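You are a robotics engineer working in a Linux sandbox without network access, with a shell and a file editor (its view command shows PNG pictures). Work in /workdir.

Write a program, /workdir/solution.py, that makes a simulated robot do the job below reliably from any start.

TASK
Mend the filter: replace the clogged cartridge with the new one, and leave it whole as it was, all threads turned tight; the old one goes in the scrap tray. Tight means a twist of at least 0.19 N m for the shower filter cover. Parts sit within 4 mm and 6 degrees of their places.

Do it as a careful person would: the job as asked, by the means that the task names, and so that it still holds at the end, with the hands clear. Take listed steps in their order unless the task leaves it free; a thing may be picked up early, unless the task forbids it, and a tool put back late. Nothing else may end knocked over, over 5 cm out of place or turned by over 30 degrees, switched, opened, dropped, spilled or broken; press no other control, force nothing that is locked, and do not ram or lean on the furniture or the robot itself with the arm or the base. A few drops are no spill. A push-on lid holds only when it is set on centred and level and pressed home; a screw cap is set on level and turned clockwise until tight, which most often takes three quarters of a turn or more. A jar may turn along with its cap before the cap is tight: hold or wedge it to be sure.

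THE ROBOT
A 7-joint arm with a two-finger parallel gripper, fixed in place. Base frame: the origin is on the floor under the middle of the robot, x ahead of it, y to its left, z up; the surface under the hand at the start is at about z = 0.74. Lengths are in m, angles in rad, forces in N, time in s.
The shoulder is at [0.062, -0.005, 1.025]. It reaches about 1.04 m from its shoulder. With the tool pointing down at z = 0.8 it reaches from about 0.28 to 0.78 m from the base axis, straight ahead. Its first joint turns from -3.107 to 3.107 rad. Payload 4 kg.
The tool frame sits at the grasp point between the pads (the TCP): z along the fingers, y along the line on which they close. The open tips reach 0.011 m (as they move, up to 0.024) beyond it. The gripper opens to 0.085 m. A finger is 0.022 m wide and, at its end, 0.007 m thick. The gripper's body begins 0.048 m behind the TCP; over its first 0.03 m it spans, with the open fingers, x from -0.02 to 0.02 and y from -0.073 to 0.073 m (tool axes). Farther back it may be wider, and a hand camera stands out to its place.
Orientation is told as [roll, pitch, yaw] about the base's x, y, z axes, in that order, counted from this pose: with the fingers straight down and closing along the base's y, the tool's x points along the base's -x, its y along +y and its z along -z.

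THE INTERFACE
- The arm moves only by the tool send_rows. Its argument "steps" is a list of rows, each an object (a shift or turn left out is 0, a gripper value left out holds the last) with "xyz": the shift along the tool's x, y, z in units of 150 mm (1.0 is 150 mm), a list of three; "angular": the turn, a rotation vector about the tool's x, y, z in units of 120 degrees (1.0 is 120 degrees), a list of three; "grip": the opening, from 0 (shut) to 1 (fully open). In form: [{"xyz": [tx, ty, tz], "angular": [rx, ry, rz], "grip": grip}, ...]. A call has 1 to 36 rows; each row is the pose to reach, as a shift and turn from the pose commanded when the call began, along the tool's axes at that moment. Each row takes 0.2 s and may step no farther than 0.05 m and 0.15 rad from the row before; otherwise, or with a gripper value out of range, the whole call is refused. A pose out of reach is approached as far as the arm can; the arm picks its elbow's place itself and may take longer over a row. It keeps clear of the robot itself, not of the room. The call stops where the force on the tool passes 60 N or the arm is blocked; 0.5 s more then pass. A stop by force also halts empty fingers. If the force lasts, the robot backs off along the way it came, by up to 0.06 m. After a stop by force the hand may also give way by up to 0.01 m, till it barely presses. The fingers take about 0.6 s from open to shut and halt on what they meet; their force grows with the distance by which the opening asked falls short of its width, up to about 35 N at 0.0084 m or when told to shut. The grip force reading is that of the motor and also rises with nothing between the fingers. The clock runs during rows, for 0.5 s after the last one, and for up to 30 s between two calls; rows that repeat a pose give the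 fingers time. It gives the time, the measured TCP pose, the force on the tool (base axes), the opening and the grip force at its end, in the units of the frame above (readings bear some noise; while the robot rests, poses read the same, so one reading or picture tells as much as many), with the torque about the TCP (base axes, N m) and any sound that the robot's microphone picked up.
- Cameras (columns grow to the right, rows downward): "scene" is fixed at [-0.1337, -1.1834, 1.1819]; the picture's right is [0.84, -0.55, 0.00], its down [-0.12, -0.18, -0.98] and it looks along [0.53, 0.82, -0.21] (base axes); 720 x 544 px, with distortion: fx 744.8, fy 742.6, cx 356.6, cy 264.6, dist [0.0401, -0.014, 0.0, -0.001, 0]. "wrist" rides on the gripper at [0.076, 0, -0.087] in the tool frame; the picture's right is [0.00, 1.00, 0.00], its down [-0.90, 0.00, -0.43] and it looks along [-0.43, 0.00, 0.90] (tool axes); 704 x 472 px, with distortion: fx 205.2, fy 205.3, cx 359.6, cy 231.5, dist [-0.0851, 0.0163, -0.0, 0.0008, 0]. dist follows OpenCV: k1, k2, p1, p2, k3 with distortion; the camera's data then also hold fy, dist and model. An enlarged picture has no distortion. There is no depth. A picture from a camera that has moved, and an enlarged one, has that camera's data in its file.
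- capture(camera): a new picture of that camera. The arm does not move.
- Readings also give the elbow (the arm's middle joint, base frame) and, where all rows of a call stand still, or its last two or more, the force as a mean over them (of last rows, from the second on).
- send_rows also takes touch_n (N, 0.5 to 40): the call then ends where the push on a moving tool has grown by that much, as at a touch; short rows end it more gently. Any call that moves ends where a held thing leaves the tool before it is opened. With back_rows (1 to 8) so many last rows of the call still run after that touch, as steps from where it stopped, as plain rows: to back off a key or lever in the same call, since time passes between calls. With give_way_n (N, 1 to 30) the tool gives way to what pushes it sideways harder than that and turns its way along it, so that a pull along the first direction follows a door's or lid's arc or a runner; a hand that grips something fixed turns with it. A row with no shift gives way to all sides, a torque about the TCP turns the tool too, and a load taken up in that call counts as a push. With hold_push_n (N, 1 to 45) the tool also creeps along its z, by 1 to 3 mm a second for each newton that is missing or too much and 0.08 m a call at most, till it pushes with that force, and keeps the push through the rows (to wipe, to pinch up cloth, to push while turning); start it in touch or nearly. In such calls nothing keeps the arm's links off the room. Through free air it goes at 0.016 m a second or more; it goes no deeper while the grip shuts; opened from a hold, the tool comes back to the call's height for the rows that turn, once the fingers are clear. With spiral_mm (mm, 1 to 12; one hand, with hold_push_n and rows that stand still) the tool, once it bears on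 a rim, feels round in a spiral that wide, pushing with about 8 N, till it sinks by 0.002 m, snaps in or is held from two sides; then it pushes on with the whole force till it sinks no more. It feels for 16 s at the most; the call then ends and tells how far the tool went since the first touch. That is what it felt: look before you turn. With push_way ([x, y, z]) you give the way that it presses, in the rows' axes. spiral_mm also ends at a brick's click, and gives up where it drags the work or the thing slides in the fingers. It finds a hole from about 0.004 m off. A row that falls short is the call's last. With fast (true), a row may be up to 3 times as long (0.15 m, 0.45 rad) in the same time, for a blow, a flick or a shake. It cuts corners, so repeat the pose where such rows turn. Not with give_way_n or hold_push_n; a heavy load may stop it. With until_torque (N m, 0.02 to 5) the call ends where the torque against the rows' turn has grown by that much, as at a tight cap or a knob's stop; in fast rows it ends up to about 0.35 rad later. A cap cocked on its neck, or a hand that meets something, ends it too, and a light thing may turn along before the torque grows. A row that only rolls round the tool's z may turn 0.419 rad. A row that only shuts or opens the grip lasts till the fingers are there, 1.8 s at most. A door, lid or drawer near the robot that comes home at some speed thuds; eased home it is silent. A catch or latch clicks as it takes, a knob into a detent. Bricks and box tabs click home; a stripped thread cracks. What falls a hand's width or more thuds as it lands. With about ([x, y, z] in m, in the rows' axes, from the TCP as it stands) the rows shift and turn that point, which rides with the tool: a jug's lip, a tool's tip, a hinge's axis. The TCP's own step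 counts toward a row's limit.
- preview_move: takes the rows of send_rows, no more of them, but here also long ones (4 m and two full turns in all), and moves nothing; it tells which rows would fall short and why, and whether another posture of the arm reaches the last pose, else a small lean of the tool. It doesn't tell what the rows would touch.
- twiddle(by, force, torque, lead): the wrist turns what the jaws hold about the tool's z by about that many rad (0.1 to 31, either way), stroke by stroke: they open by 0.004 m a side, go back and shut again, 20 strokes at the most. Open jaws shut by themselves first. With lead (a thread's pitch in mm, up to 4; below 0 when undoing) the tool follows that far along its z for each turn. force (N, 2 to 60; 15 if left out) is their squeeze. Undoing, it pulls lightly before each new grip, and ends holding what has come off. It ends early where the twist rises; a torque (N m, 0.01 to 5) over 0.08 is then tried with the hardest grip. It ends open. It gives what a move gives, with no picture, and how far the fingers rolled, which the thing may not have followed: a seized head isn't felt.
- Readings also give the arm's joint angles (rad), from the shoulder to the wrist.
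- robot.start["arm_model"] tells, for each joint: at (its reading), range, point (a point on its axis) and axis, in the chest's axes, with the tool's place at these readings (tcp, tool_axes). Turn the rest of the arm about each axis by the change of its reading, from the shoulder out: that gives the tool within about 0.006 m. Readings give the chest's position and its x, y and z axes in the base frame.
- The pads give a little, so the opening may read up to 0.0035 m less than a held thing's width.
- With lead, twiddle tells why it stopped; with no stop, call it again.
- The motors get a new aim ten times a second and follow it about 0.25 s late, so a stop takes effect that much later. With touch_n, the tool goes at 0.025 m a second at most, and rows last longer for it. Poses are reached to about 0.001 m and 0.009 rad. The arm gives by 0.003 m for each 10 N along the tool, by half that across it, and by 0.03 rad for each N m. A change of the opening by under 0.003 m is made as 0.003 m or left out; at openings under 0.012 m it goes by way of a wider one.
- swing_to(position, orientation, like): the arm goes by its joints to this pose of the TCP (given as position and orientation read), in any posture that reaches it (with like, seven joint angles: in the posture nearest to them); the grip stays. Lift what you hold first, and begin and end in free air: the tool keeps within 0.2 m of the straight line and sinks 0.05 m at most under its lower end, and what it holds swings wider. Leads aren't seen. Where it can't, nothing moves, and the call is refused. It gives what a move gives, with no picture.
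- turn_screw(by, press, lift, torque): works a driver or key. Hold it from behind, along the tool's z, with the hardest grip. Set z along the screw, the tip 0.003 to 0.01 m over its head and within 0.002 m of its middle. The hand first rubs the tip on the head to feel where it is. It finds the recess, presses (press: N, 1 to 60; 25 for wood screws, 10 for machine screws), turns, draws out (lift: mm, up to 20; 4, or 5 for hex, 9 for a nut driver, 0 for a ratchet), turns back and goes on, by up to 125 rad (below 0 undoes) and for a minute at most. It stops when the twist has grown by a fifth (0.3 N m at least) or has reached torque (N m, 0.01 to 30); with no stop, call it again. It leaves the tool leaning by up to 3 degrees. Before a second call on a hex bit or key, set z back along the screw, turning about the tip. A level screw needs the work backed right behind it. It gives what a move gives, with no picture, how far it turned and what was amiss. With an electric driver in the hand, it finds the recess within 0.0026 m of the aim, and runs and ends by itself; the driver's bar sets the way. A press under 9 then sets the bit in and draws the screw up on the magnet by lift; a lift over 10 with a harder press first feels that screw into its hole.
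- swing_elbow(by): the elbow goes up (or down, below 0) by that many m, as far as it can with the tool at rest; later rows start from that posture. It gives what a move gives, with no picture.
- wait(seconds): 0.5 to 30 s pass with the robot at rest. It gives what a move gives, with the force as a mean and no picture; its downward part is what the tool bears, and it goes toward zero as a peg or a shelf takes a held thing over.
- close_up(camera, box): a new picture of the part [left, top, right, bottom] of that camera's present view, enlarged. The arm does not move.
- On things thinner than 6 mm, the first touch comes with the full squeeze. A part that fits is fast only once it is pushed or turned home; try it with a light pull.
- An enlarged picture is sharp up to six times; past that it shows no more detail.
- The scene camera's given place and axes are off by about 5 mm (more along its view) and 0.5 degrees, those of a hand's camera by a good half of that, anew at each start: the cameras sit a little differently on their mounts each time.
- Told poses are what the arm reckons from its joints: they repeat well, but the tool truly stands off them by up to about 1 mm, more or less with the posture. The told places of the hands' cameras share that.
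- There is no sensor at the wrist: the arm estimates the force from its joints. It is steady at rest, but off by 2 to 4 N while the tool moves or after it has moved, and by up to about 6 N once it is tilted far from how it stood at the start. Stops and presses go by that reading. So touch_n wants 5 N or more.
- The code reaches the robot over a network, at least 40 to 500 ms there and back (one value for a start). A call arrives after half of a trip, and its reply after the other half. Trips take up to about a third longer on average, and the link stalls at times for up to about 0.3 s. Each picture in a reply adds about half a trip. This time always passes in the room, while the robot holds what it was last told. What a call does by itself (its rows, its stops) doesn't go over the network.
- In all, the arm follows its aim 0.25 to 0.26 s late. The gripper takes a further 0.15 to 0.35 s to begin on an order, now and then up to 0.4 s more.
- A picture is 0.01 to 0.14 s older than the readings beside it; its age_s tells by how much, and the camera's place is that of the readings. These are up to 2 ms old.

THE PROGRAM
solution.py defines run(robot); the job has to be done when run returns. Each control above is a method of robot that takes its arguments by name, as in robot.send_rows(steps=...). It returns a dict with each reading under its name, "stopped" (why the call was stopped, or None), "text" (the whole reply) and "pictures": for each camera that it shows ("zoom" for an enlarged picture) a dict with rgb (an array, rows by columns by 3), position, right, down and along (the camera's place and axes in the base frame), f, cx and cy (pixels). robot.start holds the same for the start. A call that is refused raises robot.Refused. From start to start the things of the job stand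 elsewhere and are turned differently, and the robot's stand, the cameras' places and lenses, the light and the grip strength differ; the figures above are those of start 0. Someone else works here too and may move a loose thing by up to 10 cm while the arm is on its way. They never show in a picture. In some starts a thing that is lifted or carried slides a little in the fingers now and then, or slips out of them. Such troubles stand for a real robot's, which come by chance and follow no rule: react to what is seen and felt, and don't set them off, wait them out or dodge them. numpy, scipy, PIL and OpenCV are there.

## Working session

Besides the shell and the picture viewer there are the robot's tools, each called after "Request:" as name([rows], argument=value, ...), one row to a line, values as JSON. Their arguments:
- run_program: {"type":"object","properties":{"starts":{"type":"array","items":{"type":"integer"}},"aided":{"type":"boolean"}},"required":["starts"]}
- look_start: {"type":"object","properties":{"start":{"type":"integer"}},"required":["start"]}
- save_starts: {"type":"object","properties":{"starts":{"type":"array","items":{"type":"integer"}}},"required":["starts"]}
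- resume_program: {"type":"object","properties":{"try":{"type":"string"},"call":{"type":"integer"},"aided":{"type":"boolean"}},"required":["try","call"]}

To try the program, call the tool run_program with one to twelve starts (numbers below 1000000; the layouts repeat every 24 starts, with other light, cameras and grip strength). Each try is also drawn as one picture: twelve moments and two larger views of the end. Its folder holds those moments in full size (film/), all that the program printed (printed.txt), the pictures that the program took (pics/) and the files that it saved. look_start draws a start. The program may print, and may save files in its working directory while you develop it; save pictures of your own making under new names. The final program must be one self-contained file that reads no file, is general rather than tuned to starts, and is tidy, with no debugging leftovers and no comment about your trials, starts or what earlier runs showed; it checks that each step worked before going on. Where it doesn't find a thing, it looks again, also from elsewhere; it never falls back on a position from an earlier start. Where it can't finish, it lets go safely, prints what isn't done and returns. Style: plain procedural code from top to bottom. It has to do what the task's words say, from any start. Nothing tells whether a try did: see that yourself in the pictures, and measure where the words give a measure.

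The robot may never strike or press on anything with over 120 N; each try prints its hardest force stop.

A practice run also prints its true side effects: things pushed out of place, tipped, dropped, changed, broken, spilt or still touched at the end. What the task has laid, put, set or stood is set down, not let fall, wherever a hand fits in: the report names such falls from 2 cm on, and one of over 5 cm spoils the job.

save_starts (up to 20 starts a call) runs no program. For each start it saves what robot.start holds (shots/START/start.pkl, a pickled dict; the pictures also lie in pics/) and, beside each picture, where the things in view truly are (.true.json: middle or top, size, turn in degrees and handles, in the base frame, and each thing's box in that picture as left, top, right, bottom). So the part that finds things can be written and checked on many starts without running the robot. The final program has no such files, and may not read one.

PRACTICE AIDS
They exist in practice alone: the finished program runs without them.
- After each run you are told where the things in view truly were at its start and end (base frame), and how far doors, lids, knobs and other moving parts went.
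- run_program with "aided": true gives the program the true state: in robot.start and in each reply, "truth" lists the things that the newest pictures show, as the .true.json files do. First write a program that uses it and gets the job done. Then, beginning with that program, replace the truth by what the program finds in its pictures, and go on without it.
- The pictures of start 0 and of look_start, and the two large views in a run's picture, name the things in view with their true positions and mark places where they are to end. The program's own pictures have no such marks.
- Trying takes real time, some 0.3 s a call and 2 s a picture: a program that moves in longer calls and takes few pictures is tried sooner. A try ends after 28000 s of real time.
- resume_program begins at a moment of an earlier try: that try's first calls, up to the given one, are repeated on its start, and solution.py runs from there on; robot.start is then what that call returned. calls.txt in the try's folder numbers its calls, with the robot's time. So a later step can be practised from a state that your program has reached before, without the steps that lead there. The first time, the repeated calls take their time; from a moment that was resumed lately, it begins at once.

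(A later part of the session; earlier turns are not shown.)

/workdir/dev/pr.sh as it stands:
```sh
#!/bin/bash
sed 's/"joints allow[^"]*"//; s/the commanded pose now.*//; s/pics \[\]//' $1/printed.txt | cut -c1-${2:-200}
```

View /workdir/runs/017_start1/film.png

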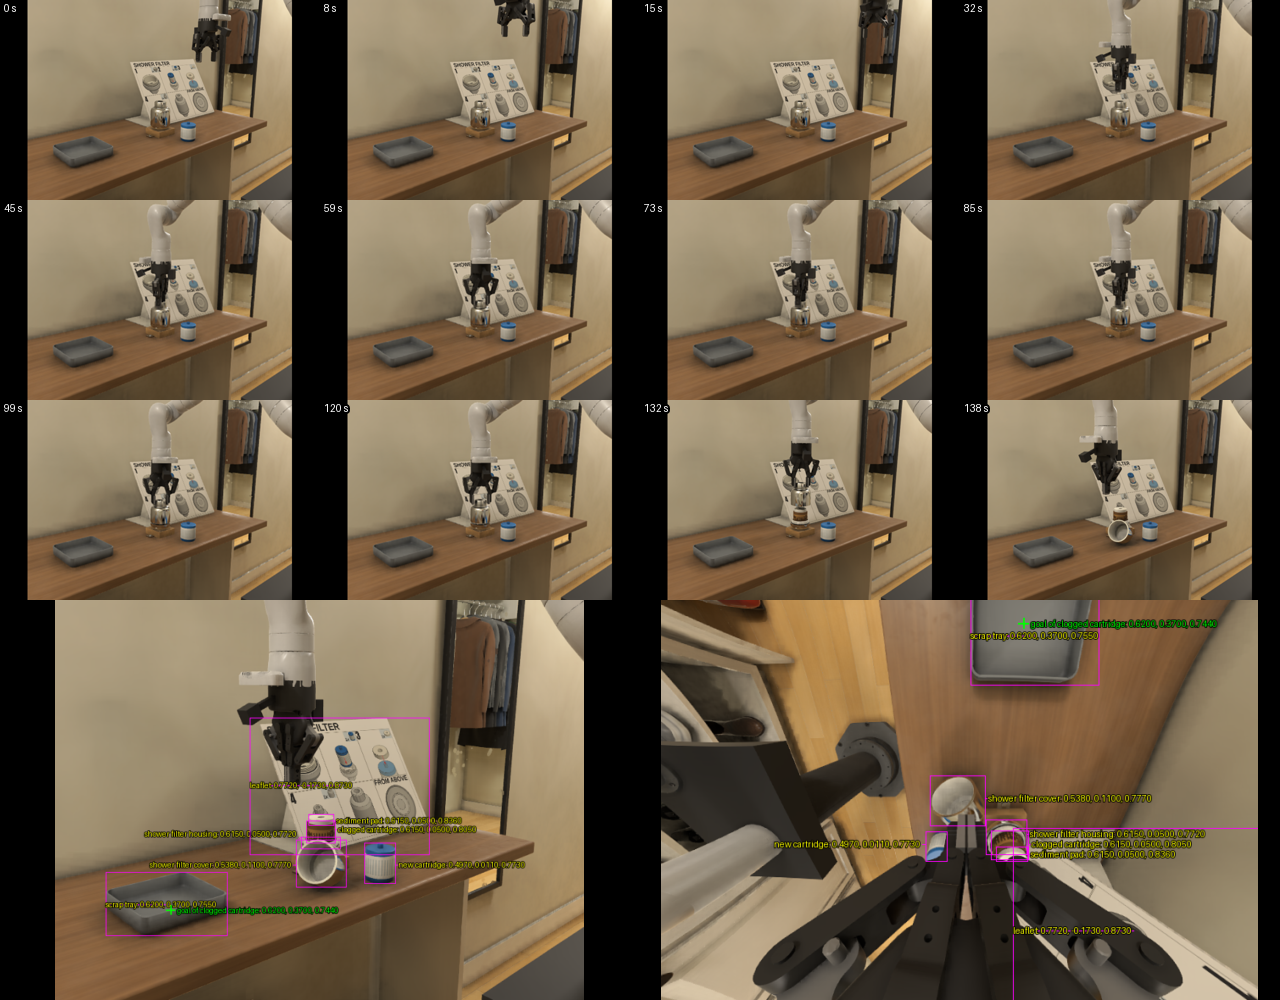

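```bash
cd /workdir && dev/pr.sh runs/017_start1 190 | tail -40; cat runs/017_start1/calls.txt | tail -12 | cut -c1-200
```

```text
grip t 60.0 p [0.615, 0.0499, 0.8753] o [-0.002, 0.004, -0.524] F [0.3, -0.3, 0.5] T [-0.11, -0.02, -0.03] w 0.0547 ff 0.1 q7 2.281 stop None ['mean force: [0.3, -0.33, 0.55]', ] 
go t 63.6 p [0.6152, 0.0497, 0.8758] o [-0.002, 0.003, -2.622] F [0.3, -0.6, -0.2] T [0.03, -0.01, 0.13] w 0.0547 ff 0.1 q7 0.49 stop None [] 
grip t 65.3 p [0.6147, 0.0493, 0.8753] o [-0.002, 0.002, -2.622] F [1.2, 0.3, -0.1] T [-0.14, 0.09, 0.07] w 0.0439 ff 30.3 q7 0.49 stop None ['mean force: [1.22, 0.15, -0.08]', ] 
undo t 68.9 p [0.6149, 0.0496, 0.8759] o [0.002, 0.0, -0.525] F [0.5, -1.0, -0.1] T [-0.1, -0.13, -0.09] w 0.0439 ff 30.2 q7 2.274 stop None [] 
grip t 69.9 p [0.6149, 0.0496, 0.8759] o [0.001, 0.0, -0.523] F [0.4, -1.0, -0.2] T [-0.12, -0.14, -0.05] w 0.0547 ff 0.0 q7 2.276 stop None ['mean force: [0.47, -1.03, -0.16]', ] 
go t 73.5 p [0.6148, 0.0495, 0.8762] o [-0.002, 0.002, -2.614] F [-0.1, -0.3, -0.1] T [-0.17, -0.11, 0.1] w 0.0547 ff 0.0 q7 0.487 stop None [] 
grip t 75.2 p [0.615, 0.0497, 0.8758] o [0.0, 0.003, -2.618] F [-1.2, 0.4, -0.3] T [-0.17, -0.26, 0.19] w 0.0439 ff 29.4 q7 0.483 stop None ['mean force: [-1.04, 0.33, -0.26]', ] 
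undo t 78.7 p [0.6149, 0.0499, 0.8764] o [0.002, 0.002, -0.527] F [1.0, -0.3, 0.9] T [-0.04, 0.21, 0.07] w 0.0439 ff 29.8 q7 2.283 stop None [] 
grip t 79.9 p [0.6149, 0.0499, 0.8764] o [0.002, 0.002, -0.527] F [1.3, -0.5, 0.7] T [-0.04, 0.2, 0.05] w 0.0547 ff 0.1 q7 2.283 stop None ['mean force: [1.2, -0.43, 0.71]', ] 
go t 83.5 p [0.6154, 0.0501, 0.8763] o [-0.004, 0.0, -2.616] F [0.6, -1.4, -1.1] T [-0.09, 0.02, -0.09] w 0.0547 ff 0.1 q7 0.482 stop None [] 
grip t 85.2 p [0.615, 0.0498, 0.8768] o [0.0, 0.002, -2.614] F [0.6, -1.2, -0.8] T [-0.16, 0.06, -0.07] w 0.0439 ff 30.0 q7 0.48 stop None ['mean force: [0.52, -1.09, -0.62]', ] 
undo t 88.8 p [0.6153, 0.0499, 0.8777] o [0.0, 0.0, -0.523] F [-0.1, 0.1, 0.6] T [-0.16, -0.12, -0.02] w 0.0439 ff 29.7 q7 2.279 stop None [] 
grip t 90.0 p [0.6153, 0.0499, 0.8777] o [0.0, 0.0, -0.523] F [0.0, 0.2, 0.3] T [-0.19, -0.13, -0.02] w 0.0547 ff 0.0 q7 2.279 stop None ['mean force: [0.0, 0.14, 0.35]', ] 
go t 93.5 p [0.6149, 0.0493, 0.8767] o [0.004, 0.004, -2.62] F [1.5, -0.5, 0.0] T [0.06, -0.02, -0.02] w 0.0547 ff 0.0 q7 0.487 stop None [] 
grip t 95.2 p [0.615, 0.0493, 0.8771] o [0.0, 0.002, -2.62] F [1.3, -0.8, 0.2] T [-0.07, -0.08, -0.08] w 0.0439 ff 29.3 q7 0.487 stop None ['mean force: [1.32, -0.65, 0.13]', ] 
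undo t 98.9 p [0.6153, 0.0497, 0.878] o [0.005, -0.002, -0.522] F [1.3, 0.3, 0.1] T [0.14, 0.07, 0.13] w 0.0439 ff 29.4 q7 2.278 stop None [] 
grip t 100.1 p [0.6151, 0.0493, 0.8778] o [0.0, 0.0, -0.524] F [0.8, -0.5, -0.9] T [-0.05, 0.14, 0.02] w 0.0547 ff 0.1 q7 2.276 stop None ['mean force: [1.11, -0.19, -0.59]', ] 
go t 103.7 p [0.6148, 0.0502, 0.8782] o [-0.002, 0.0, -2.615] F [0.7, -1.3, -0.1] T [-0.01, -0.13, 0.18] w 0.0547 ff 0.1 q7 0.483 stop None [] 
grip t 105.4 p [0.6148, 0.0493, 0.878] o [0.0, 0.0, -2.618] F [1.1, -0.4, 1.0] T [-0.06, 0.06, 0.0] w 0.0439 ff 29.2 q7 0.482 stop None ['mean force: [1.1, -0.69, 0.96]', ] 
undo t 109.0 p [0.6155, 0.0497, 0.8785] o [0.002, -0.002, -0.522] F [1.1, -0.2, 1.0] T [-0.12, -0.06, 0.11] w 0.0439 ff 29.7 q7 2.283 stop None [] 
grip t 110.2 p [0.6155, 0.0497, 0.8784] o [0.002, -0.002, -0.522] F [0.7, -0.5, 0.9] T [-0.11, -0.05, 0.12] w 0.0547 ff 0.1 q7 2.283 stop None ['mean force: [0.87, -0.45, 0.98]', ] 
go t 113.7 p [0.6148, 0.0494, 0.878] o [-0.003, 0.001, -2.62] F [1.1, -0.2, -0.3] T [-0.03, 0.14, 0.02] w 0.0547 ff 0.0 q7 0.489 stop None [] 
grip t 115.6 p [0.6147, 0.0496, 0.8782] o [-0.002, 0.001, -2.618] F [1.0, -0.1, -0.3] T [-0.03, 0.12, -0.02] w 0.0439 ff 29.7 q7 0.489 stop None ['mean force: [0.9, -0.18, -0.24]', ] 
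undo t 119.2 p [0.6155, 0.0496, 0.8791] o [-0.002, 0.0, -0.524] F [0.1, -1.1, -0.7] T [-0.03, -0.05, -0.13] w 0.0439 ff 30.0 q7 2.276 stop None [] 
grip t 120.4 p [0.6154, 0.0496, 0.879] o [-0.002, 0.0, -0.524] F [-0.1, -1.1, -0.7] T [-0.05, -0.07, -0.09] w 0.0547 ff 0.0 q7 2.276 stop None ['mean force: [-0.06, -1.08, -0.69]', ] 
go t 124.0 p [0.6151, 0.0503, 0.8793] o [-0.002, -0.002, -2.616] F [2.0, 0.6, 0.1] T [-0.13, 0.03, 0.09] w 0.0547 ff 0.1 q7 0.48 stop None [] 
grip t 125.7 p [0.6145, 0.0496, 0.8796] o [-0.002, -0.002, -2.616] F [1.8, 1.0, 0.0] T [-0.15, 0.11, 0.09] w 0.0439 ff 29.7 q7 0.48 stop None ['mean force: [1.71, 0.99, 0.1]', ] 
undo t 129.3 p [0.6149, 0.0496, 0.8797] o [0.0, -0.002, -0.525] F [-0.6, 0.5, 1.3] T [-0.29, -0.16, 0.08] w 0.0439 ff 29.7 q7 2.278 stop None [] 
   INHAND gripped shower filter cover [ 0.2  0.4 45.7] tilt 0 yaw 29.0 at [0.615, 0.05, 0.834] w 0.0439
go t 131.0 p [0.6147, 0.0495, 0.8914] o [0.0, -0.002, -0.525] F [-0.2, 0.5, -0.9] T [-0.21, -0.19, -0.12] w 0.0439 ff 29.6 q7 2.283 stop None [] 
   INHAND carry shower filter cover [ 0.9  0.1 45.4] tilt 0 yaw 29.0 at [0.614, 0.05, 0.846] w 0.0439
go t 132.4 p [0.6144, 0.0492, 0.9453] o [0.0, -0.002, -0.525] F [0.5, -0.5, -1.3] T [-0.09, -0.04, 0.07] w 0.0439 ff 30.1 q7 2.307 stop None [] 
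   INHAND carry shower filter cover [ 0.8  0.5 46.3] tilt 0 yaw 29.0 at [0.614, 0.05, 0.899] w 0.0439
go t 134.9 p [0.5449, 0.1795, 0.9456] o [0.0, -0.005, -1.571] F [0.8, 0.4, 1.2] T [-0.2, -0.05, 0.07] w 0.0296 ff 1.9 q7 1.1 stop stopped in row 8: the held thing left the tool; the commande
   INHAND carry shower filter cover [-79.7  -8.9 159. ] tilt 100 yaw 11.0 at [0.536, 0.099, 0.787] w 0.0296
 t 137.4 p [0.5449, 0.1794, 0.9456] o [-0.002, -0.004, -1.569] F [0.9, 0.4, 1.2] T [-0.2, -0.06, 0.09] w 0.0 ff 22.6 q7 1.101 stop None ['mean force: [0.91, 0.38, 1.12]'] 
[('new cartridge', [0.497, 0.011, 0.773], [0.054, 0.054, 0.067], [0.74, 0.807], -46.0, 0), ('sediment pad', [0.615, 0.05, 0.836], [0.048, 0.046, 0.01], [0.831, 0.841], -86.0, 0), ('shower fi
[('new cartridge', [0.497, 0.011, 0.773], [0.054, 0.054, 0.067], [0.74, 0.807], -46.0, 0), ('sediment pad', [0.615, 0.05, 0.836], [0.048, 0.046, 0.01], [0.831, 0.841], -86.0, 0), ('shower fi
LOST
real 118.06846261024475
57 120.4 s send_rows
58 124.0 s send_rows
59 125.7 s send_rows
60 129.3 s send_rows
61 129.3 s close_up
62 131.0 s send_rows
63 132.4 s send_rows
64 132.5 s capture
65 134.9 s send_rows
66 137.4 s wait
67 137.7 s capture
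68 137.8 s capture
```

Request:
run_program(starts=[2,3,4,5,6,10,18,7], aided=true)

```text
start 2: the program ran to its end; ended at 270 s after 135 calls; force stops 0; side effects: none; picture: runs/018_start2/film.png
truly, at the start (base frame, m): new cartridge middle [0.73, -0.298, 0.773], turned -86.0 degrees; shower filter cover middle [0.715, -0.1, 0.827], turned -90.0 degrees; scrap tray top [0.72, 0.22, 0.744], turned -90.0 degrees; shower filter housing middle [0.715, -0.1, 0.772], turned -90.0 degrees; scrap tray middle [0.72, 0.22, 0.755], turned -90.0 degrees
truly, at the end (base frame, m): new cartridge middle [0.704, -0.216, 0.773], turned -80.0 degrees; sediment pad middle [0.756, 0.071, 0.745], turned -90.0 degrees; shower filter cover middle [0.645, 0.03, 0.782], turned -30.0 degrees; clogged cartridge middle [0.689, 0.19, 0.777], turned -85.0 degrees; shower filter housing middle [0.715, -0.1, 0.772], turned -88.0 degrees; leaflet middle [0.875, -0.367, 0.873], turned -90.0 degrees; scrap tray middle [0.72, 0.22, 0.755], turned -90.0 degrees
 ff 33.6 q7 1.986 stop None ['mean force: [0.85, -1.56, -0.67]', "joints allow a turn about the tool's z of: [4.887, -1.047]"] pics []
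   INHAND gripped new cartridge [ 0.1  0.4 19.6] tilt 0 yaw -85.0 at [0.728, -0.298, 0.774] w 0.0535
go t 260.6 p [0.7178, -0.2934, 0.8441] o [0.002, 0.0, -1.574] F [1.0, 0.2, -1.2] T [-0.08, 0.12, -0.14] w 0.0535 ff 33.7 q7 1.958 stop None ["joints allow a turn about the tool's z of: [5.061, -1.047]"] pics []
   INHAND carry new cartridge [ 0.4  0.2 20.1] tilt 0 yaw -85.0 at [0.718, -0.293, 0.824] w 0.0535
go t 262.9 p [0.7024, -0.2868, 0.8846] o [0.002, 0.0, -1.574] F [1.1, -0.1, -1.5] T [-0.05, 0.04, -0.1] w 0.0535 ff 33.6 q7 1.939 stop None ["joints allow a turn about the tool's z of: [5.061, -1.047]"] pics []
   INHAND carry new cartridge [-0.2 -0.4 19.6] tilt 0 yaw -85.0 at [0.702, -0.287, 0.865] w 0.0535
go t 265.1 p [0.7088, -0.1839, 0.8855] o [0.0, -0.002, -1.574] F [0.9, -0.8, -0.5] T [0.02, 0.02, -0.04] w 0.0 ff 27.2 q7 1.775 stop stopped in row 6: the held thing left the tool; the commanded pose is now the measured one ["joints allow a turn about the tool's z of: [5.061, -1.396]", 'heard: thud', 'stopped in row 6: the held thing left the tool; the commanded pose is now the measured one'] pics []
   INHAND carry new cartridge [-31.9  -4.7 112.6] tilt 0 yaw -80.0 at [0.704, -0.216, 0.773] w 0.0
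 t 268.0 p [0.7089, -0.1839, 0.8855] o [0.0, -0.002, -1.574] F [0.9, -0.9, -0.6] T [0.05, 0.01, -0.06] w 0.0 ff 27.2 q7 1.775 stop None ['mean force: [0.83, -0.91, -0.6]'] pics []
[('new cartridge', [0.704, -0.216, 0.773], [0.054, 0.054, 0.067], [0.74, 0.807], -80.0, 0), ('sediment pad', [0.756, 0.071, 0.745], [0.048, 0.046, 0.01], [0.74, 0.75], -90.0, 0), ('shower filter cover', [0.645, 0.03, 0.782], [0.076, 0.074, 0.083], [0.74, 0.823], -30.0, 0), ('clogged cartridge', [0.689, 0.19, 0.777], [0.054, 0.054, 0.067], [0.744, 0.811], -85.0, 0), ('shower filter housing', [0.715, -0.1, 0.772], [0.075, 0.073, 0.052], [0.746, 0.798], -88.0, 0)]
[('new cartridge', [0.704, -0.216, 0.773], [0.054, 0.054, 0.067], [0.74, 0.807], -80.0, 0), ('sediment pad', [0.756, 0.071, 0.745], [0.048, 0.046, 0.01], [0.74, 0.75], -90.0, 0), ('shower filter cover', [0.645, 0.03, 0.782], [0.076, 0.074, 0.083], [0.74, 0.823], -30.0, 0), ('clogged cartridge', [0.689, 0.19, 0.777], [0.054, 0.054, 0.067], [0.744, 0.811], -85.0, 0), ('shower filter housing', [0.715, -0.1, 0.772], [0.075, 0.073, 0.052], [0.746, 0.798], -88.0, 0)]
LOST
real 234.33488607406616

start 3: the program ran to its end; ended at 386 s after 204 calls; force stops 0; side effects: none; picture: runs/018_start3/film.png
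truly, at the start (base frame, m): new cartridge middle [0.644, -0.258, 0.773], turned 30.0 degrees; shower filter cover middle [0.715, -0.05, 0.827], turned -90.0 degrees; scrap tray top [0.72, 0.27, 0.744], turned -90.0 degrees
truly, at the end (base frame, m): shower filter cover middle [0.715, -0.05, 0.827], turned 28.0 degrees; clogged cartridge middle [0.69, 0.24, 0.777], turned -89.0 degrees; shower filter housing middle [0.715, -0.05, 0.772], turned -88.0 degrees; leaflet middle [0.874, -0.336, 0.873], turned -89.0 degrees; scrap tray middle [0.72, 0.27, 0.755], turned -90.0 degrees
', "joints allow a turn about the tool's z of: [3.84, -2.793]"] pics []
go t 367.9 p [0.715, -0.0497, 0.8732] o [0.002, 0.002, -0.519] F [0.0, -0.9, -1.0] T [0.01, -0.14, 0.01] w 0.055 ff 0.1 q7 2.461 stop None ["joints allow a turn about the tool's z of: [5.934, -0.698]"] pics []
grip t 369.8 p [0.7151, -0.0498, 0.8737] o [0.004, 0.002, -0.519] F [0.0, -1.2, -1.0] T [0.05, -0.11, -0.02] w 0.0441 ff 27.6 q7 2.461 stop None ['mean force: [0.01, -1.11, -0.93]', "joints allow a turn about the tool's z of: [5.934, -0.698]"] pics []
turn t 373.6 p [0.7149, -0.0498, 0.8731] o [0.002, 0.002, -2.607] F [-1.0, -1.4, 4.2] T [0.14, -0.1, 0.22] w 0.0441 ff 27.6 q7 0.524 stop None ["joints allow a turn about the tool's z of: [3.84, -2.793]"] pics []
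   TURN 8 [([0.715, -0.05, 0.828], 29.0, 0), ([0.715, -0.05, 0.772], -94.0, 0)]
grip t 374.9 p [0.7156, -0.05, 0.8715] o [-0.004, -0.002, -2.613] F [-1.2, 1.1, 0.7] T [-0.12, -0.29, 0.0] w 0.055 ff 0.1 q7 0.522 stop None ['mean force: [-1.13, -0.27, 2.1]', "joints allow a turn about the tool's z of: [3.84, -2.793]"] pics []
go t 378.7 p [0.7157, -0.0498, 0.8726] o [-0.002, 0.003, -0.515] F [-1.5, 0.7, -1.5] T [0.02, -0.21, -0.03] w 0.055 ff 0.1 q7 2.468 stop None ["joints allow a turn about the tool's z of: [5.934, -0.698]"] pics []
grip t 380.5 p [0.7157, -0.05, 0.8728] o [0.0, 0.004, -0.517] F [-1.6, 0.1, -1.7] T [0.05, -0.2, -0.05] w 0.0441 ff 27.6 q7 2.466 stop None ['mean force: [-1.58, 0.22, -1.66]', "joints allow a turn about the tool's z of: [5.934, -0.698]"] pics []
turn t 381.8 p [0.7152, -0.0495, 0.8726] o [0.0, 0.004, -0.682] F [0.3, 1.5, -0.6] T [-0.12, 0.0, 0.02] w 0.0437 ff 27.1 q7 2.311 stop stopped in row 3: the torque grew by the amount asked; the commanded pose is now the measured one ["joints allow a turn about the tool's z of: [5.934, -0.873]", 'stopped in row 3: the torque grew by the amount asked; the commanded pose is now the measured one'] pics []
   TURN 9 [([0.715, -0.05, 0.827], 28.0, 0), ([0.715, -0.05, 0.772], -88.0, 0)]
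grip t 383.2 p [0.7151, -0.0498, 0.8726] o [0.0, 0.004, -0.682] F [0.0, 0.9, -0.9] T [-0.1, -0.04, 0.0] w 0.0608 ff 0.0 q7 2.311 stop None ['mean force: [0.07, 1.21, -0.8]', "joints allow a turn about the tool's z of: [5.934, -0.873]"] pics []
go t 385.4 p [0.7144, -0.0501, 0.9304] o [-0.002, -0.002, -1.572] F [-1.5, 1.2, -0.6] T [0.0, -0.07, -0.02] w 0.0608 ff 0.0 q7 1.503 stop None ["joints allow a turn about the tool's z of: [4.887, -1.745]"] pics []
real 344.58966541290283

start 4: the program ran to its end; ended at 250 s after 150 calls; force stops 0; side effects: sf pad is still touched; picture: runs/018_start4/film.png
truly, at the start (base frame, m): new cartridge middle [0.77, 0.113, 0.773], turned 159.0 degrees; shower filter cover middle [0.565, 0.0, 0.827], turned -90.0 degrees; scrap tray top [0.57, 0.32, 0.744], turned -90.0 degrees; leaflet middle [0.721, -0.275, 0.873], turned -90.0 degrees; shower filter housing middle [0.565, 0.0, 0.772], turned -90.0 degrees
truly, at the end (base frame, m): new cartridge middle [0.77, 0.113, 0.773], turned 159.0 degrees; sediment pad middle [0.762, 0.115, 0.851], turned -90.0 degrees; shower filter cover middle [0.495, 0.129, 0.782], turned -30.0 degrees; clogged cartridge middle [0.539, 0.29, 0.777], turned -89.0 degrees; scrap tray top [0.57, 0.32, 0.744], turned -90.0 degrees; shower filter housing middle [0.565, 0.0, 0.772], turned -88.0 degrees; scrap tray middle [0.57, 0.32, 0.755], turned -90.0 degrees; leaflet middle [0.721, -0.275, 0.873], turned -90.0 degrees
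.61, 0.17, 0.851] w 0.0455
go t 243.8 p [0.7616, 0.1159, 0.8682] o [-0.014, -0.004, -1.569] F [-37.0, -1.5, 1.8] T [0.6, -2.75, -0.05] w 0.0455 ff 28.6 q7 1.4 stop None ["joints allow a turn about the tool's z of: [0.0, 0.0]", 'stops so far: 1'] pics []
   INHAND carry sediment pad [-0.8  0.6 16.2] tilt 1 yaw -90.0 at [0.762, 0.115, 0.852] w 0.0455
   INHAND over sediment pad [-0.8 -0.4 16.2] tilt 1 yaw -90.0 at [0.761, 0.115, 0.852] w 0.0455
go t 245.1 p [0.7613, 0.1157, 0.8685] o [-0.019, -0.005, -1.569] F [-39.3, -4.8, 7.4] T [0.78, -3.31, -0.22] w 0.0455 ff 28.7 q7 1.407 stop None ["joints allow a turn about the tool's z of: [4.363, -1.571]", 'stops so far: 1'] pics []
   INHAND carry sediment pad [-0.6  0.  16.5] tilt 1 yaw -90.0 at [0.761, 0.115, 0.852] w 0.0455
go t 246.4 p [0.7623, 0.1159, 0.8679] o [-0.007, -0.005, -1.569] F [-36.1, -7.2, -2.2] T [0.53, -2.42, -0.21] w 0.0455 ff 28.8 q7 1.405 stop stopped in row 4: the arm was blocked (hand on something outside); the commanded pose is now the measured one ["joints allow a turn about the tool's z of: [4.363, -1.571]", 'stops so far: 2', 'stopped in row 4: the arm was blocked (hand on something outside); the commanded pose is now the measured one'] pics []
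   INHAND carry sediment pad [-0.8 -0.2 16.9] tilt 1 yaw -90.0 at [0.762, 0.115, 0.851] w 0.0455
 t 249.1 p [0.7623, 0.1159, 0.8679] o [-0.007, -0.005, -1.569] F [-35.8, -7.0, -2.0] T [0.54, -2.4, -0.27] w 0.0455 ff 28.3 q7 1.405 stop None ['mean force: [-35.84, -7.08, -2.02]', 'stops so far: 2'] pics []
[('new cartridge', [0.77, 0.113, 0.773], [0.054, 0.054, 0.067], [0.74, 0.807], 159.0, 0), ('sediment pad', [0.762, 0.115, 0.851], [0.048, 0.046, 0.01], [0.846, 0.857], -90.0, 1), ('shower filter cover', [0.495, 0.129, 0.782], [0.076, 0.074, 0.083], [0.74, 0.823], -30.0, 0), ('clogged cartridge', [0.539, 0.29, 0.777], [0.054, 0.054, 0.067], [0.744, 0.811], -89.0, 0), ('shower filter housing', [0.565, 0.0, 0.772], [0.075, 0.073, 0.052], [0.746, 0.798], -88.0, 0)]
[('new cartridge', [0.77, 0.113, 0.773], [0.054, 0.054, 0.067], [0.74, 0.807], 159.0, 0), ('sediment pad', [0.762, 0.115, 0.851], [0.048, 0.046, 0.01], [0.846, 0.857], -90.0, 1), ('shower filter cover', [0.495, 0.129, 0.782], [0.076, 0.074, 0.083], [0.74, 0.823], -30.0, 0), ('clogged cartridge', [0.539, 0.29, 0.777], [0.054, 0.054, 0.067], [0.744, 0.811], -89.0, 0), ('shower filter housing', [0.565, 0.0, 0.772], [0.075, 0.073, 0.052], [0.746, 0.798], -88.0, 0)]
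LOST
real 225.14753460884094

start 5: the program ran to its end; ended at 358 s after 208 calls; force stops 0; side effects: none; picture: runs/018_start5/film.png
truly, at the start (base frame, m): new cartridge middle [0.591, -0.076, 0.773], turned -145.0 degrees; shower filter cover middle [0.615, 0.05, 0.827], turned -90.0 degrees; scrap tray top [0.62, 0.37, 0.744], turned -90.0 degrees; leaflet middle [0.765, -0.218, 0.873], turned -87.0 degrees; shower filter housing middle [0.615, 0.05, 0.772], turned -90.0 degrees
truly, at the end (base frame, m): shower filter cover middle [0.615, 0.05, 0.827], turned -138.0 degrees; clogged cartridge middle [0.59, 0.339, 0.777], turned -89.0 degrees; scrap tray top [0.62, 0.37, 0.744], turned -90.0 degrees; shower filter housing middle [0.615, 0.05, 0.772], turned -89.0 degrees; leaflet middle [0.765, -0.218, 0.873], turned -87.0 degrees; scrap tray middle [0.62, 0.37, 0.755], turned -90.0 degrees
0.73]', "joints allow a turn about the tool's z of: [4.189, -3.316]"] pics []
go t 341.3 p [0.6151, 0.0489, 0.8748] o [0.002, -0.003, -0.522] F [-0.2, -0.9, -0.3] T [0.21, -0.15, -0.18] w 0.0547 ff 0.0 q7 2.274 stop None ["joints allow a turn about the tool's z of: [6.283, -1.222]"] pics []
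grip t 343.3 p [0.6151, 0.0497, 0.8746] o [0.0, -0.004, -0.524] F [0.6, -0.3, -0.4] T [0.1, -0.07, -0.12] w 0.044 ff 32.9 q7 2.272 stop None ['mean force: [0.5, -0.45, -0.41]', "joints allow a turn about the tool's z of: [6.283, -1.222]"] pics []
turn t 346.9 p [0.6152, 0.0504, 0.8739] o [0.0, 0.004, -2.62] F [2.3, 1.6, 3.9] T [0.33, 0.15, 0.05] w 0.044 ff 32.6 q7 0.483 stop None ["joints allow a turn about the tool's z of: [4.189, -3.316]"] pics []
   TURN 9 [([0.615, 0.05, 0.828], -91.0, 0), ([0.615, 0.05, 0.772], -94.0, 0)]
grip t 348.5 p [0.6151, 0.0503, 0.8738] o [-0.002, 0.004, -2.622] F [0.6, -0.6, -0.2] T [0.2, 0.06, 0.04] w 0.0547 ff 0.0 q7 0.482 stop None ['mean force: [1.01, -0.38, 0.11]', "joints allow a turn about the tool's z of: [4.189, -3.316]"] pics []
go t 352.1 p [0.6152, 0.0497, 0.8734] o [-0.002, -0.005, -0.522] F [-0.2, -1.0, 0.8] T [0.24, -0.12, -0.06] w 0.0547 ff 0.1 q7 2.265 stop None ["joints allow a turn about the tool's z of: [6.283, -1.222]"] pics []
grip t 353.8 p [0.6151, 0.0501, 0.8735] o [-0.004, -0.005, -0.52] F [0.1, -0.2, 0.4] T [0.15, -0.19, -0.03] w 0.044 ff 33.0 q7 2.265 stop None ['mean force: [0.15, -0.41, 0.46]', "joints allow a turn about the tool's z of: [6.283, -1.222]"] pics []
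turn t 356.1 p [0.6151, 0.05, 0.8731] o [0.004, -0.002, -1.487] F [1.9, -0.9, 0.7] T [0.04, 0.14, -0.15] w 0.0435 ff 32.1 q7 1.449 stop stopped in row 9: the torque grew by the amount asked; the commanded pose is now the measured one ["joints allow a turn about the tool's z of: [5.236, -2.094]", 'stopped in row 9: the torque grew by the amount asked; the commanded pose is now the measured one'] pics []
   TURN 10 [([0.615, 0.05, 0.828], -138.0, 0), ([0.615, 0.05, 0.772], -89.0, 0)]
grip t 357.3 p [0.6151, 0.05, 0.873] o [-0.002, 0.003, -1.487] F [2.0, -1.2, 0.0] T [0.18, 0.23, -0.27] w 0.0605 ff 0.1 q7 1.454 stop None ['mean force: [2.09, -1.02, 0.1]', "joints allow a turn about the tool's z of: [5.236, -2.094]"] pics []
go t 358.2 p [0.6153, 0.0503, 0.9302] o [0.002, 0.003, -1.564] F [0.8, -0.6, -1.4] T [0.14, -0.08, 0.11] w 0.0605 ff 0.0 q7 1.398 stop None ["joints allow a turn about the tool's z of: [5.061, -2.094]"] pics []
real 340.7420587539673

start 6: the program ran to its end; ended at 250 s after 128 calls; force stops 0; side effects: none; picture: runs/018_start6/film.png
truly, at the start (base frame, m): new cartridge middle [0.63, -0.12, 0.773], turned 95.0 degrees; shower filter cover middle [0.665, 0.05, 0.827], turned -90.0 degrees; scrap tray top [0.67, 0.37, 0.744], turned -90.0 degrees; shower filter housing middle [0.665, 0.05, 0.772], turned -90.0 degrees; scrap tray middle [0.67, 0.37, 0.755], turned -90.0 degrees
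truly, at the end (base frame, m): new cartridge middle [0.632, -0.121, 0.773], turned 99.0 degrees; sediment pad middle [0.705, 0.22, 0.745], turned -89.0 degrees; shower filter cover middle [0.595, 0.18, 0.782], turned -31.0 degrees; clogged cartridge middle [0.638, 0.34, 0.777], turned -89.0 degrees; scrap tray top [0.67, 0.37, 0.744], turned -90.0 degrees; shower filter housing middle [0.665, 0.05, 0.772], turned -87.0 degrees; leaflet middle [0.815, -0.225, 0.873], turned -90.0 degrees
0.14] w 0.0699 ff 0.1 q7 1.691 stop None ["joints allow a turn about the tool's z of: [5.411, -1.745]"] pics []
go t 239.0 p [0.6318, -0.1199, 0.8431] o [-0.004, 0.002, -1.571] F [0.9, 0.1, 0.7] T [0.04, 0.28, -0.13] w 0.0699 ff 0.1 q7 1.677 stop None ["joints allow a turn about the tool's z of: [5.411, -1.745]"] pics []
go t 241.9 p [0.6313, -0.1201, 0.7924] o [-0.004, 0.002, -1.571] F [0.4, 0.9, 0.4] T [0.01, 0.21, 0.11] w 0.0699 ff 0.1 q7 1.667 stop None ["joints allow a turn about the tool's z of: [5.411, -1.92]"] pics []
grip t 243.9 p [0.6315, -0.1201, 0.7929] o [-0.004, 0.002, -1.571] F [0.7, 0.9, 0.3] T [0.01, 0.29, 0.07] w 0.0536 ff 36.4 q7 1.667 stop None ['mean force: [0.56, 0.73, 0.33]', "joints allow a turn about the tool's z of: [5.411, -1.92]"] pics []
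   INHAND gripped new cartridge [ 0.1 -0.4 19.9] tilt 0 yaw 96.0 at [0.631, -0.12, 0.773] w 0.0536
go t 245.9 p [0.6316, -0.1202, 0.8426] o [-0.004, 0.002, -1.571] F [0.7, 0.3, 1.0] T [-0.01, 0.2, 0.05] w 0.0369 ff 2.3 q7 1.674 stop stopped in row 4: the held thing left the tool; the commanded pose is now the measured one ["joints allow a turn about the tool's z of: [5.411, -1.745]", 'stopped in row 4: the held thing left the tool; the commanded pose is now the measured one'] pics []
   INHAND carry new cartridge [-0.9  0.7 69.6] tilt 0 yaw 99.0 at [0.632, -0.121, 0.773] w 0.0369
 t 248.9 p [0.6315, -0.1202, 0.8425] o [-0.004, 0.002, -1.571] F [0.9, 0.2, 1.6] T [-0.04, 0.2, 0.02] w 0.0 ff 29.3 q7 1.674 stop None ['mean force: [0.89, 0.15, 1.52]'] pics []
[('new cartridge', [0.632, -0.121, 0.773], [0.054, 0.054, 0.067], [0.74, 0.807], 99.0, 0), ('sediment pad', [0.705, 0.22, 0.745], [0.048, 0.046, 0.01], [0.74, 0.75], -89.0, 0), ('shower filter cover', [0.595, 0.18, 0.782], [0.076, 0.074, 0.083], [0.74, 0.823], -31.0, 0), ('clogged cartridge', [0.638, 0.34, 0.777], [0.054, 0.054, 0.067], [0.744, 0.811], -89.0, 0), ('shower filter housing', [0.665, 0.05, 0.772], [0.075, 0.073, 0.052], [0.746, 0.798], -87.0, 0)]
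[('new cartridge', [0.632, -0.121, 0.773], [0.054, 0.054, 0.067], [0.74, 0.807], 99.0, 0), ('sediment pad', [0.705, 0.22, 0.745], [0.048, 0.046, 0.01], [0.74, 0.75], -89.0, 0), ('shower filter cover', [0.595, 0.18, 0.782], [0.076, 0.074, 0.083], [0.74, 0.823], -31.0, 0), ('clogged cartridge', [0.638, 0.34, 0.777], [0.054, 0.054, 0.067], [0.744, 0.811], -89.0, 0), ('shower filter housing', [0.665, 0.05, 0.772], [0.075, 0.073, 0.052], [0.746, 0.798], -87.0, 0)]
LOST
real 220.69626688957214

start 10: the program ran to its end; ended at 351 s after 203 calls; force stops 0; side effects: none; picture: runs/018_start10/film.png
truly, at the start (base frame, m): new cartridge middle [0.571, -0.103, 0.773], turned -73.0 degrees; shower filter cover middle [0.665, -0.1, 0.827], turned -90.0 degrees; shower filter housing middle [0.665, -0.1, 0.772], turned -90.0 degrees; scrap tray middle [0.67, 0.22, 0.755], turned -90.0 degrees
truly, at the end (base frame, m): shower filter cover middle [0.665, -0.1, 0.827], turned 28.0 degrees; clogged cartridge middle [0.64, 0.191, 0.777], turned -89.0 degrees; shower filter housing middle [0.665, -0.1, 0.772], turned -89.0 degrees; leaflet middle [0.814, -0.374, 0.873], turned -88.0 degrees; scrap tray middle [0.67, 0.22, 0.755], turned -90.0 degrees
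.08]', "joints allow a turn about the tool's z of: [3.665, -2.967]"] pics []
go t 334.1 p [0.6649, -0.099, 0.8741] o [0.004, 0.0, -0.518] F [-1.5, 0.4, -0.7] T [-0.11, -0.14, -0.06] w 0.0548 ff 0.1 q7 2.246 stop None ["joints allow a turn about the tool's z of: [5.76, -0.873]"] pics []
grip t 335.8 p [0.6649, -0.0991, 0.8744] o [0.006, 0.0, -0.524] F [-1.8, 0.3, -0.5] T [-0.15, -0.24, -0.05] w 0.0441 ff 29.7 q7 2.241 stop None ['mean force: [-1.72, 0.36, -0.47]', "joints allow a turn about the tool's z of: [5.76, -0.873]"] pics []
turn t 339.4 p [0.6654, -0.0993, 0.8738] o [0.005, 0.0, -2.609] F [-0.8, -0.1, 2.1] T [-0.2, -0.13, 0.32] w 0.0441 ff 29.6 q7 0.302 stop None ["joints allow a turn about the tool's z of: [3.665, -2.967]"] pics []
   TURN 8 [([0.665, -0.1, 0.828], 29.0, 0), ([0.665, -0.1, 0.772], -94.0, 0)]
grip t 340.7 p [0.6648, -0.0992, 0.8722] o [0.0, 0.005, -2.618] F [-0.1, 0.4, -0.3] T [-0.11, 0.12, 0.11] w 0.0548 ff 0.1 q7 0.295 stop None ['mean force: [-0.57, 0.14, 0.58]', "joints allow a turn about the tool's z of: [3.665, -2.967]"] pics []
go t 344.3 p [0.6652, -0.0996, 0.8735] o [0.003, -0.002, -0.522] F [-1.2, 0.6, 0.2] T [-0.23, -0.15, -0.05] w 0.0548 ff 0.1 q7 2.244 stop None ["joints allow a turn about the tool's z of: [5.76, -0.873]"] pics []
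grip t 346.0 p [0.6652, -0.0996, 0.8733] o [0.003, 0.0, -0.52] F [-1.7, 0.6, 0.1] T [-0.2, -0.12, 0.02] w 0.0441 ff 29.8 q7 2.248 stop None ['mean force: [-1.62, 0.67, 0.2]', "joints allow a turn about the tool's z of: [5.76, -0.873]"] pics []
turn t 347.2 p [0.665, -0.0993, 0.8733] o [0.004, -0.002, -0.682] F [0.1, 1.2, 0.7] T [-0.14, -0.13, 0.06] w 0.0437 ff 28.7 q7 2.087 stop stopped in row 3: the torque grew by the amount asked; the commanded pose is now the measured one ["joints allow a turn about the tool's z of: [5.585, -1.047]", 'stopped in row 3: the torque grew by the amount asked; the commanded pose is now the measured one'] pics []
   TURN 9 [([0.665, -0.1, 0.827], 28.0, 0), ([0.665, -0.1, 0.772], -89.0, 0)]
grip t 348.4 p [0.6649, -0.0996, 0.8731] o [0.004, -0.002, -0.682] F [-0.2, 0.8, 0.6] T [-0.15, -0.1, 0.05] w 0.0605 ff 0.0 q7 2.087 stop None ['mean force: [-0.13, 0.9, 0.7]', "joints allow a turn about the tool's z of: [5.585, -1.047]"] pics []
go t 350.4 p [0.6651, -0.0998, 0.9298] o [0.0, 0.003, -1.573] F [-1.1, 0.3, -1.1] T [-0.18, -0.22, -0.11] w 0.0605 ff 0.0 q7 1.299 stop None ["joints allow a turn about the tool's z of: [4.712, -1.92]"] pics []
real 325.42329359054565

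start 18: the program crashed; ended at 187 s after 112 calls; force stops 0; side effects: none; picture: runs/018_start18/film.png
truly, at the start (base frame, m): new cartridge middle [0.622, -0.151, 0.773], turned 61.0 degrees; shower filter cover middle [0.715, 0.0, 0.827], turned -90.0 degrees; scrap tray top [0.72, 0.32, 0.744], turned -90.0 degrees; shower filter housing middle [0.715, 0.0, 0.772], turned -90.0 degrees
truly, at the end (base frame, m): new cartridge middle [0.622, -0.151, 0.773], turned 61.0 degrees; sediment pad middle [0.604, 0.001, 0.745], turned -90.0 degrees; shower filter cover middle [0.634, 0.083, 0.782], turned -50.0 degrees; clogged cartridge middle [0.699, 0.178, 0.773], turned -84.0 degrees; scrap tray top [0.72, 0.32, 0.744], turned -90.0 degrees; shower filter housing middle [0.715, 0.0, 0.772], turned -87.0 degrees; leaflet middle [0.849, -0.382, 0.873], turned -80.0 degrees
79, 0.789] w 0.0536
go t 181.5 p [0.6993, 0.1792, 0.7946] o [-0.002, 0.002, -1.571] F [0.7, 1.5, -1.8] T [-0.43, 0.05, 0.13] w 0.0536 ff 33.1 q7 0.812 stop stopped in row 7: the force on the tool changed by as much as was asked; the commanded pose now lies on the row's line, as far along as the tool got ["joints allow a turn about the tool's z of: [3.84, -2.269]", "stopped in row 7: the force on the tool changed by as much as was asked; the commanded pose now lies on the row's line, as far along as the tool got"] pics []
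   INHAND carry clogged cartridge [-1.2 -0.3 21.6] tilt 0 yaw -84.0 at [0.699, 0.178, 0.773] w 0.0536
grip t 182.7 p [0.6993, 0.1792, 0.7946] o [-0.002, 0.002, -1.571] F [0.7, 1.4, -1.6] T [-0.43, 0.02, 0.15] w 0.07 ff 0.1 q7 0.812 stop None ['mean force: [0.83, 1.48, -1.58]', "joints allow a turn about the tool's z of: [3.84, -2.269]"] pics []
go t 183.5 p [0.6972, 0.1991, 0.8149] o [-0.002, 0.002, -1.572] F [-0.2, 1.5, -0.7] T [-0.21, 0.12, 0.08] w 0.07 ff 0.1 q7 0.803 stop None ['out of reach, approached as far as the arm can: row 1 (row 1: joint 1 at its end (1 is at the shoulder); short by 0.01 m and 0.0 rad)', "joints allow a turn about the tool's z of: [3.84, -2.269]"] pics []
go t 186.4 p [0.7209, -0.167, 0.8141] o [-0.002, 0.004, -1.571] F [-0.1, 1.3, 0.5] T [-0.23, 0.0, -0.02] w 0.07 ff 0.1 q7 1.415 stop None ["joints allow a turn about the tool's z of: [4.538, -1.571]"] pics []
real 177.84531044960022
Traceback (most recent call last):
  File "solution.py", line 199, in run
    try: job(robot)
         ~~~^^^^^^^
  File "solution.py", line 167, in job
    go(camover(c,-np.pi/2,0.9),hold=1); shot('top housing',[c[0],c[1],0.79])
                                        ~~~~^^^^^^^^^^^^^^^^^^^^^^^^^^^^^^^^
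  File "solution.py", line 85, in shot
    else: r=zoom(c,P,half,campic()); pic=r['pictures']['zoom']
            ~~~~^^^^^^^^^^^^^^^^^^^
  File "solution.py", line 55, in zoom
    r=S['robot'].close_up(camera=c,box=[int(max(0,b[0])),int(max(0,b[1])),int(min(W,b[2])),int(min(H,b[3]))])
Refused: -10 is not a number from 0 to 472

start 7: the program crashed; ended at 161 s after 86 calls; force stops 0; side effects: sf pad is still touched; picture: runs/018_start7/film.png
truly, at the start (base frame, m): new cartridge middle [0.596, -0.091, 0.773], turned -49.0 degrees; shower filter cover middle [0.715, -0.05, 0.827], turned -90.0 degrees; scrap tray top [0.72, 0.27, 0.744], turned -90.0 degrees
truly, at the end (base frame, m): new cartridge middle [0.596, -0.091, 0.773], turned -49.0 degrees; sediment pad middle [0.714, -0.049, 0.866], turned -88.0 degrees; shower filter cover middle [0.645, 0.08, 0.782], turned -31.0 degrees; clogged cartridge middle [0.716, -0.05, 0.805], turned -88.0 degrees; scrap tray top [0.72, 0.27, 0.744], turned -90.0 degrees; shower filter housing middle [0.715, -0.05, 0.772], turned -87.0 degrees; leaflet middle [0.86, -0.33, 0.873], turned -86.0 degrees; scrap tray middle [0.72, 0.27, 0.755], turned -90.0 degrees
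sedim', [0.714, -0.05, 0.837], 3), ('clogg', [0.715, -0.05, 0.806], 2), ('showe', [0.715, -0.05, 0.772], 1)]
pry t 154.0 p [0.7116, -0.0511, 0.8575] o [0.16, 0.0, -1.574] F [-4.0, 1.6, 10.7] T [-0.36, 0.34, -0.03] w 0.046 ff 26.5 q7 1.843 stop None ["joints allow a turn about the tool's z of: [5.236, -1.92]"] pics []
    [('sedim', [0.714, -0.05, 0.839], 8), ('clogg', [0.716, -0.05, 0.806], 1), ('showe', [0.715, -0.05, 0.772], 0)]
pry t 155.5 p [0.7104, -0.051, 0.8597] o [0.256, -0.002, -1.576] F [-5.0, 1.5, 10.5] T [-0.23, 0.35, -0.19] w 0.046 ff 27.5 q7 1.88 stop None ["joints allow a turn about the tool's z of: [5.411, -2.094]"] pics []
    [('sedim', [0.715, -0.05, 0.842], 13), ('clogg', [0.716, -0.05, 0.805], 0), ('showe', [0.715, -0.05, 0.772], 0)]
pry t 157.1 p [0.7076, -0.0511, 0.8616] o [0.351, -0.003, -1.576] F [-2.9, 0.7, 10.7] T [-0.15, 0.24, 0.02] w 0.046 ff 26.9 q7 1.925 stop None ["joints allow a turn about the tool's z of: [5.411, -2.094]"] pics []
    [('sedim', [0.713, -0.05, 0.844], 19), ('clogg', [0.716, -0.05, 0.805], 0), ('showe', [0.715, -0.05, 0.772], 0)]
off t 159.1 p [0.7086, -0.0503, 0.8722] o [0.351, -0.001, -1.576] F [-0.9, 1.6, 0.1] T [-0.22, -0.21, -0.02] w 0.046 ff 27.0 q7 1.913 stop None ["joints allow a turn about the tool's z of: [5.411, -2.094]"] pics []
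go t 160.4 p [0.7146, -0.0505, 0.8848] o [0.002, -0.002, -1.571] F [-1.2, 1.3, 1.9] T [-0.18, -0.14, 0.05] w 0.046 ff 26.4 q7 1.703 stop None ["joints allow a turn about the tool's z of: [5.061, -1.571]"] pics []
   INHAND off sediment pad [ 1.5 -0.6 18.8] tilt 1 yaw -88.0 at [0.714, -0.049, 0.866] w 0.046
   PRY [ 0.716 -0.05   0.805] [ 0.715 -0.05   0.772]
real 155.89349031448364
Traceback (most recent call last):
  File "solution.py", line 199, in run
    try: job(robot)
         ~~~^^^^^^^
  File "solution.py", line 157, in job
    s2=[q for q in (c[:2]+d for d in ([0.04,0.17],[0.06,0.1],[-0.11,0.0],[-0.11,0.07],[0.1,0.16])) if np.linalg.norm(q-n[:2])>0.11 and np.linalg.norm(q-s)>0.11 and np.linalg.norm(q-[0.06,0])<0.7][0]
       ~~~~~~~~~~~~~~~~~~~~~~~~~~~~~~~~~~~~~~~~~~~~~~~~~~~~~~~~~~~~~~~~~~~~~~~~~~~~~~~~~~~~~~~~~~~~~~~~~~~~~~~~~~~~~~~~~~~~~~~~~~~~~~~~~~~~~~~~~~~~~~~~~~~~~~~~~~~~~~~~~~~~~~~~~~~~~~~~~~~~~~~~~~~~^^^
IndexError: list index out of range
```

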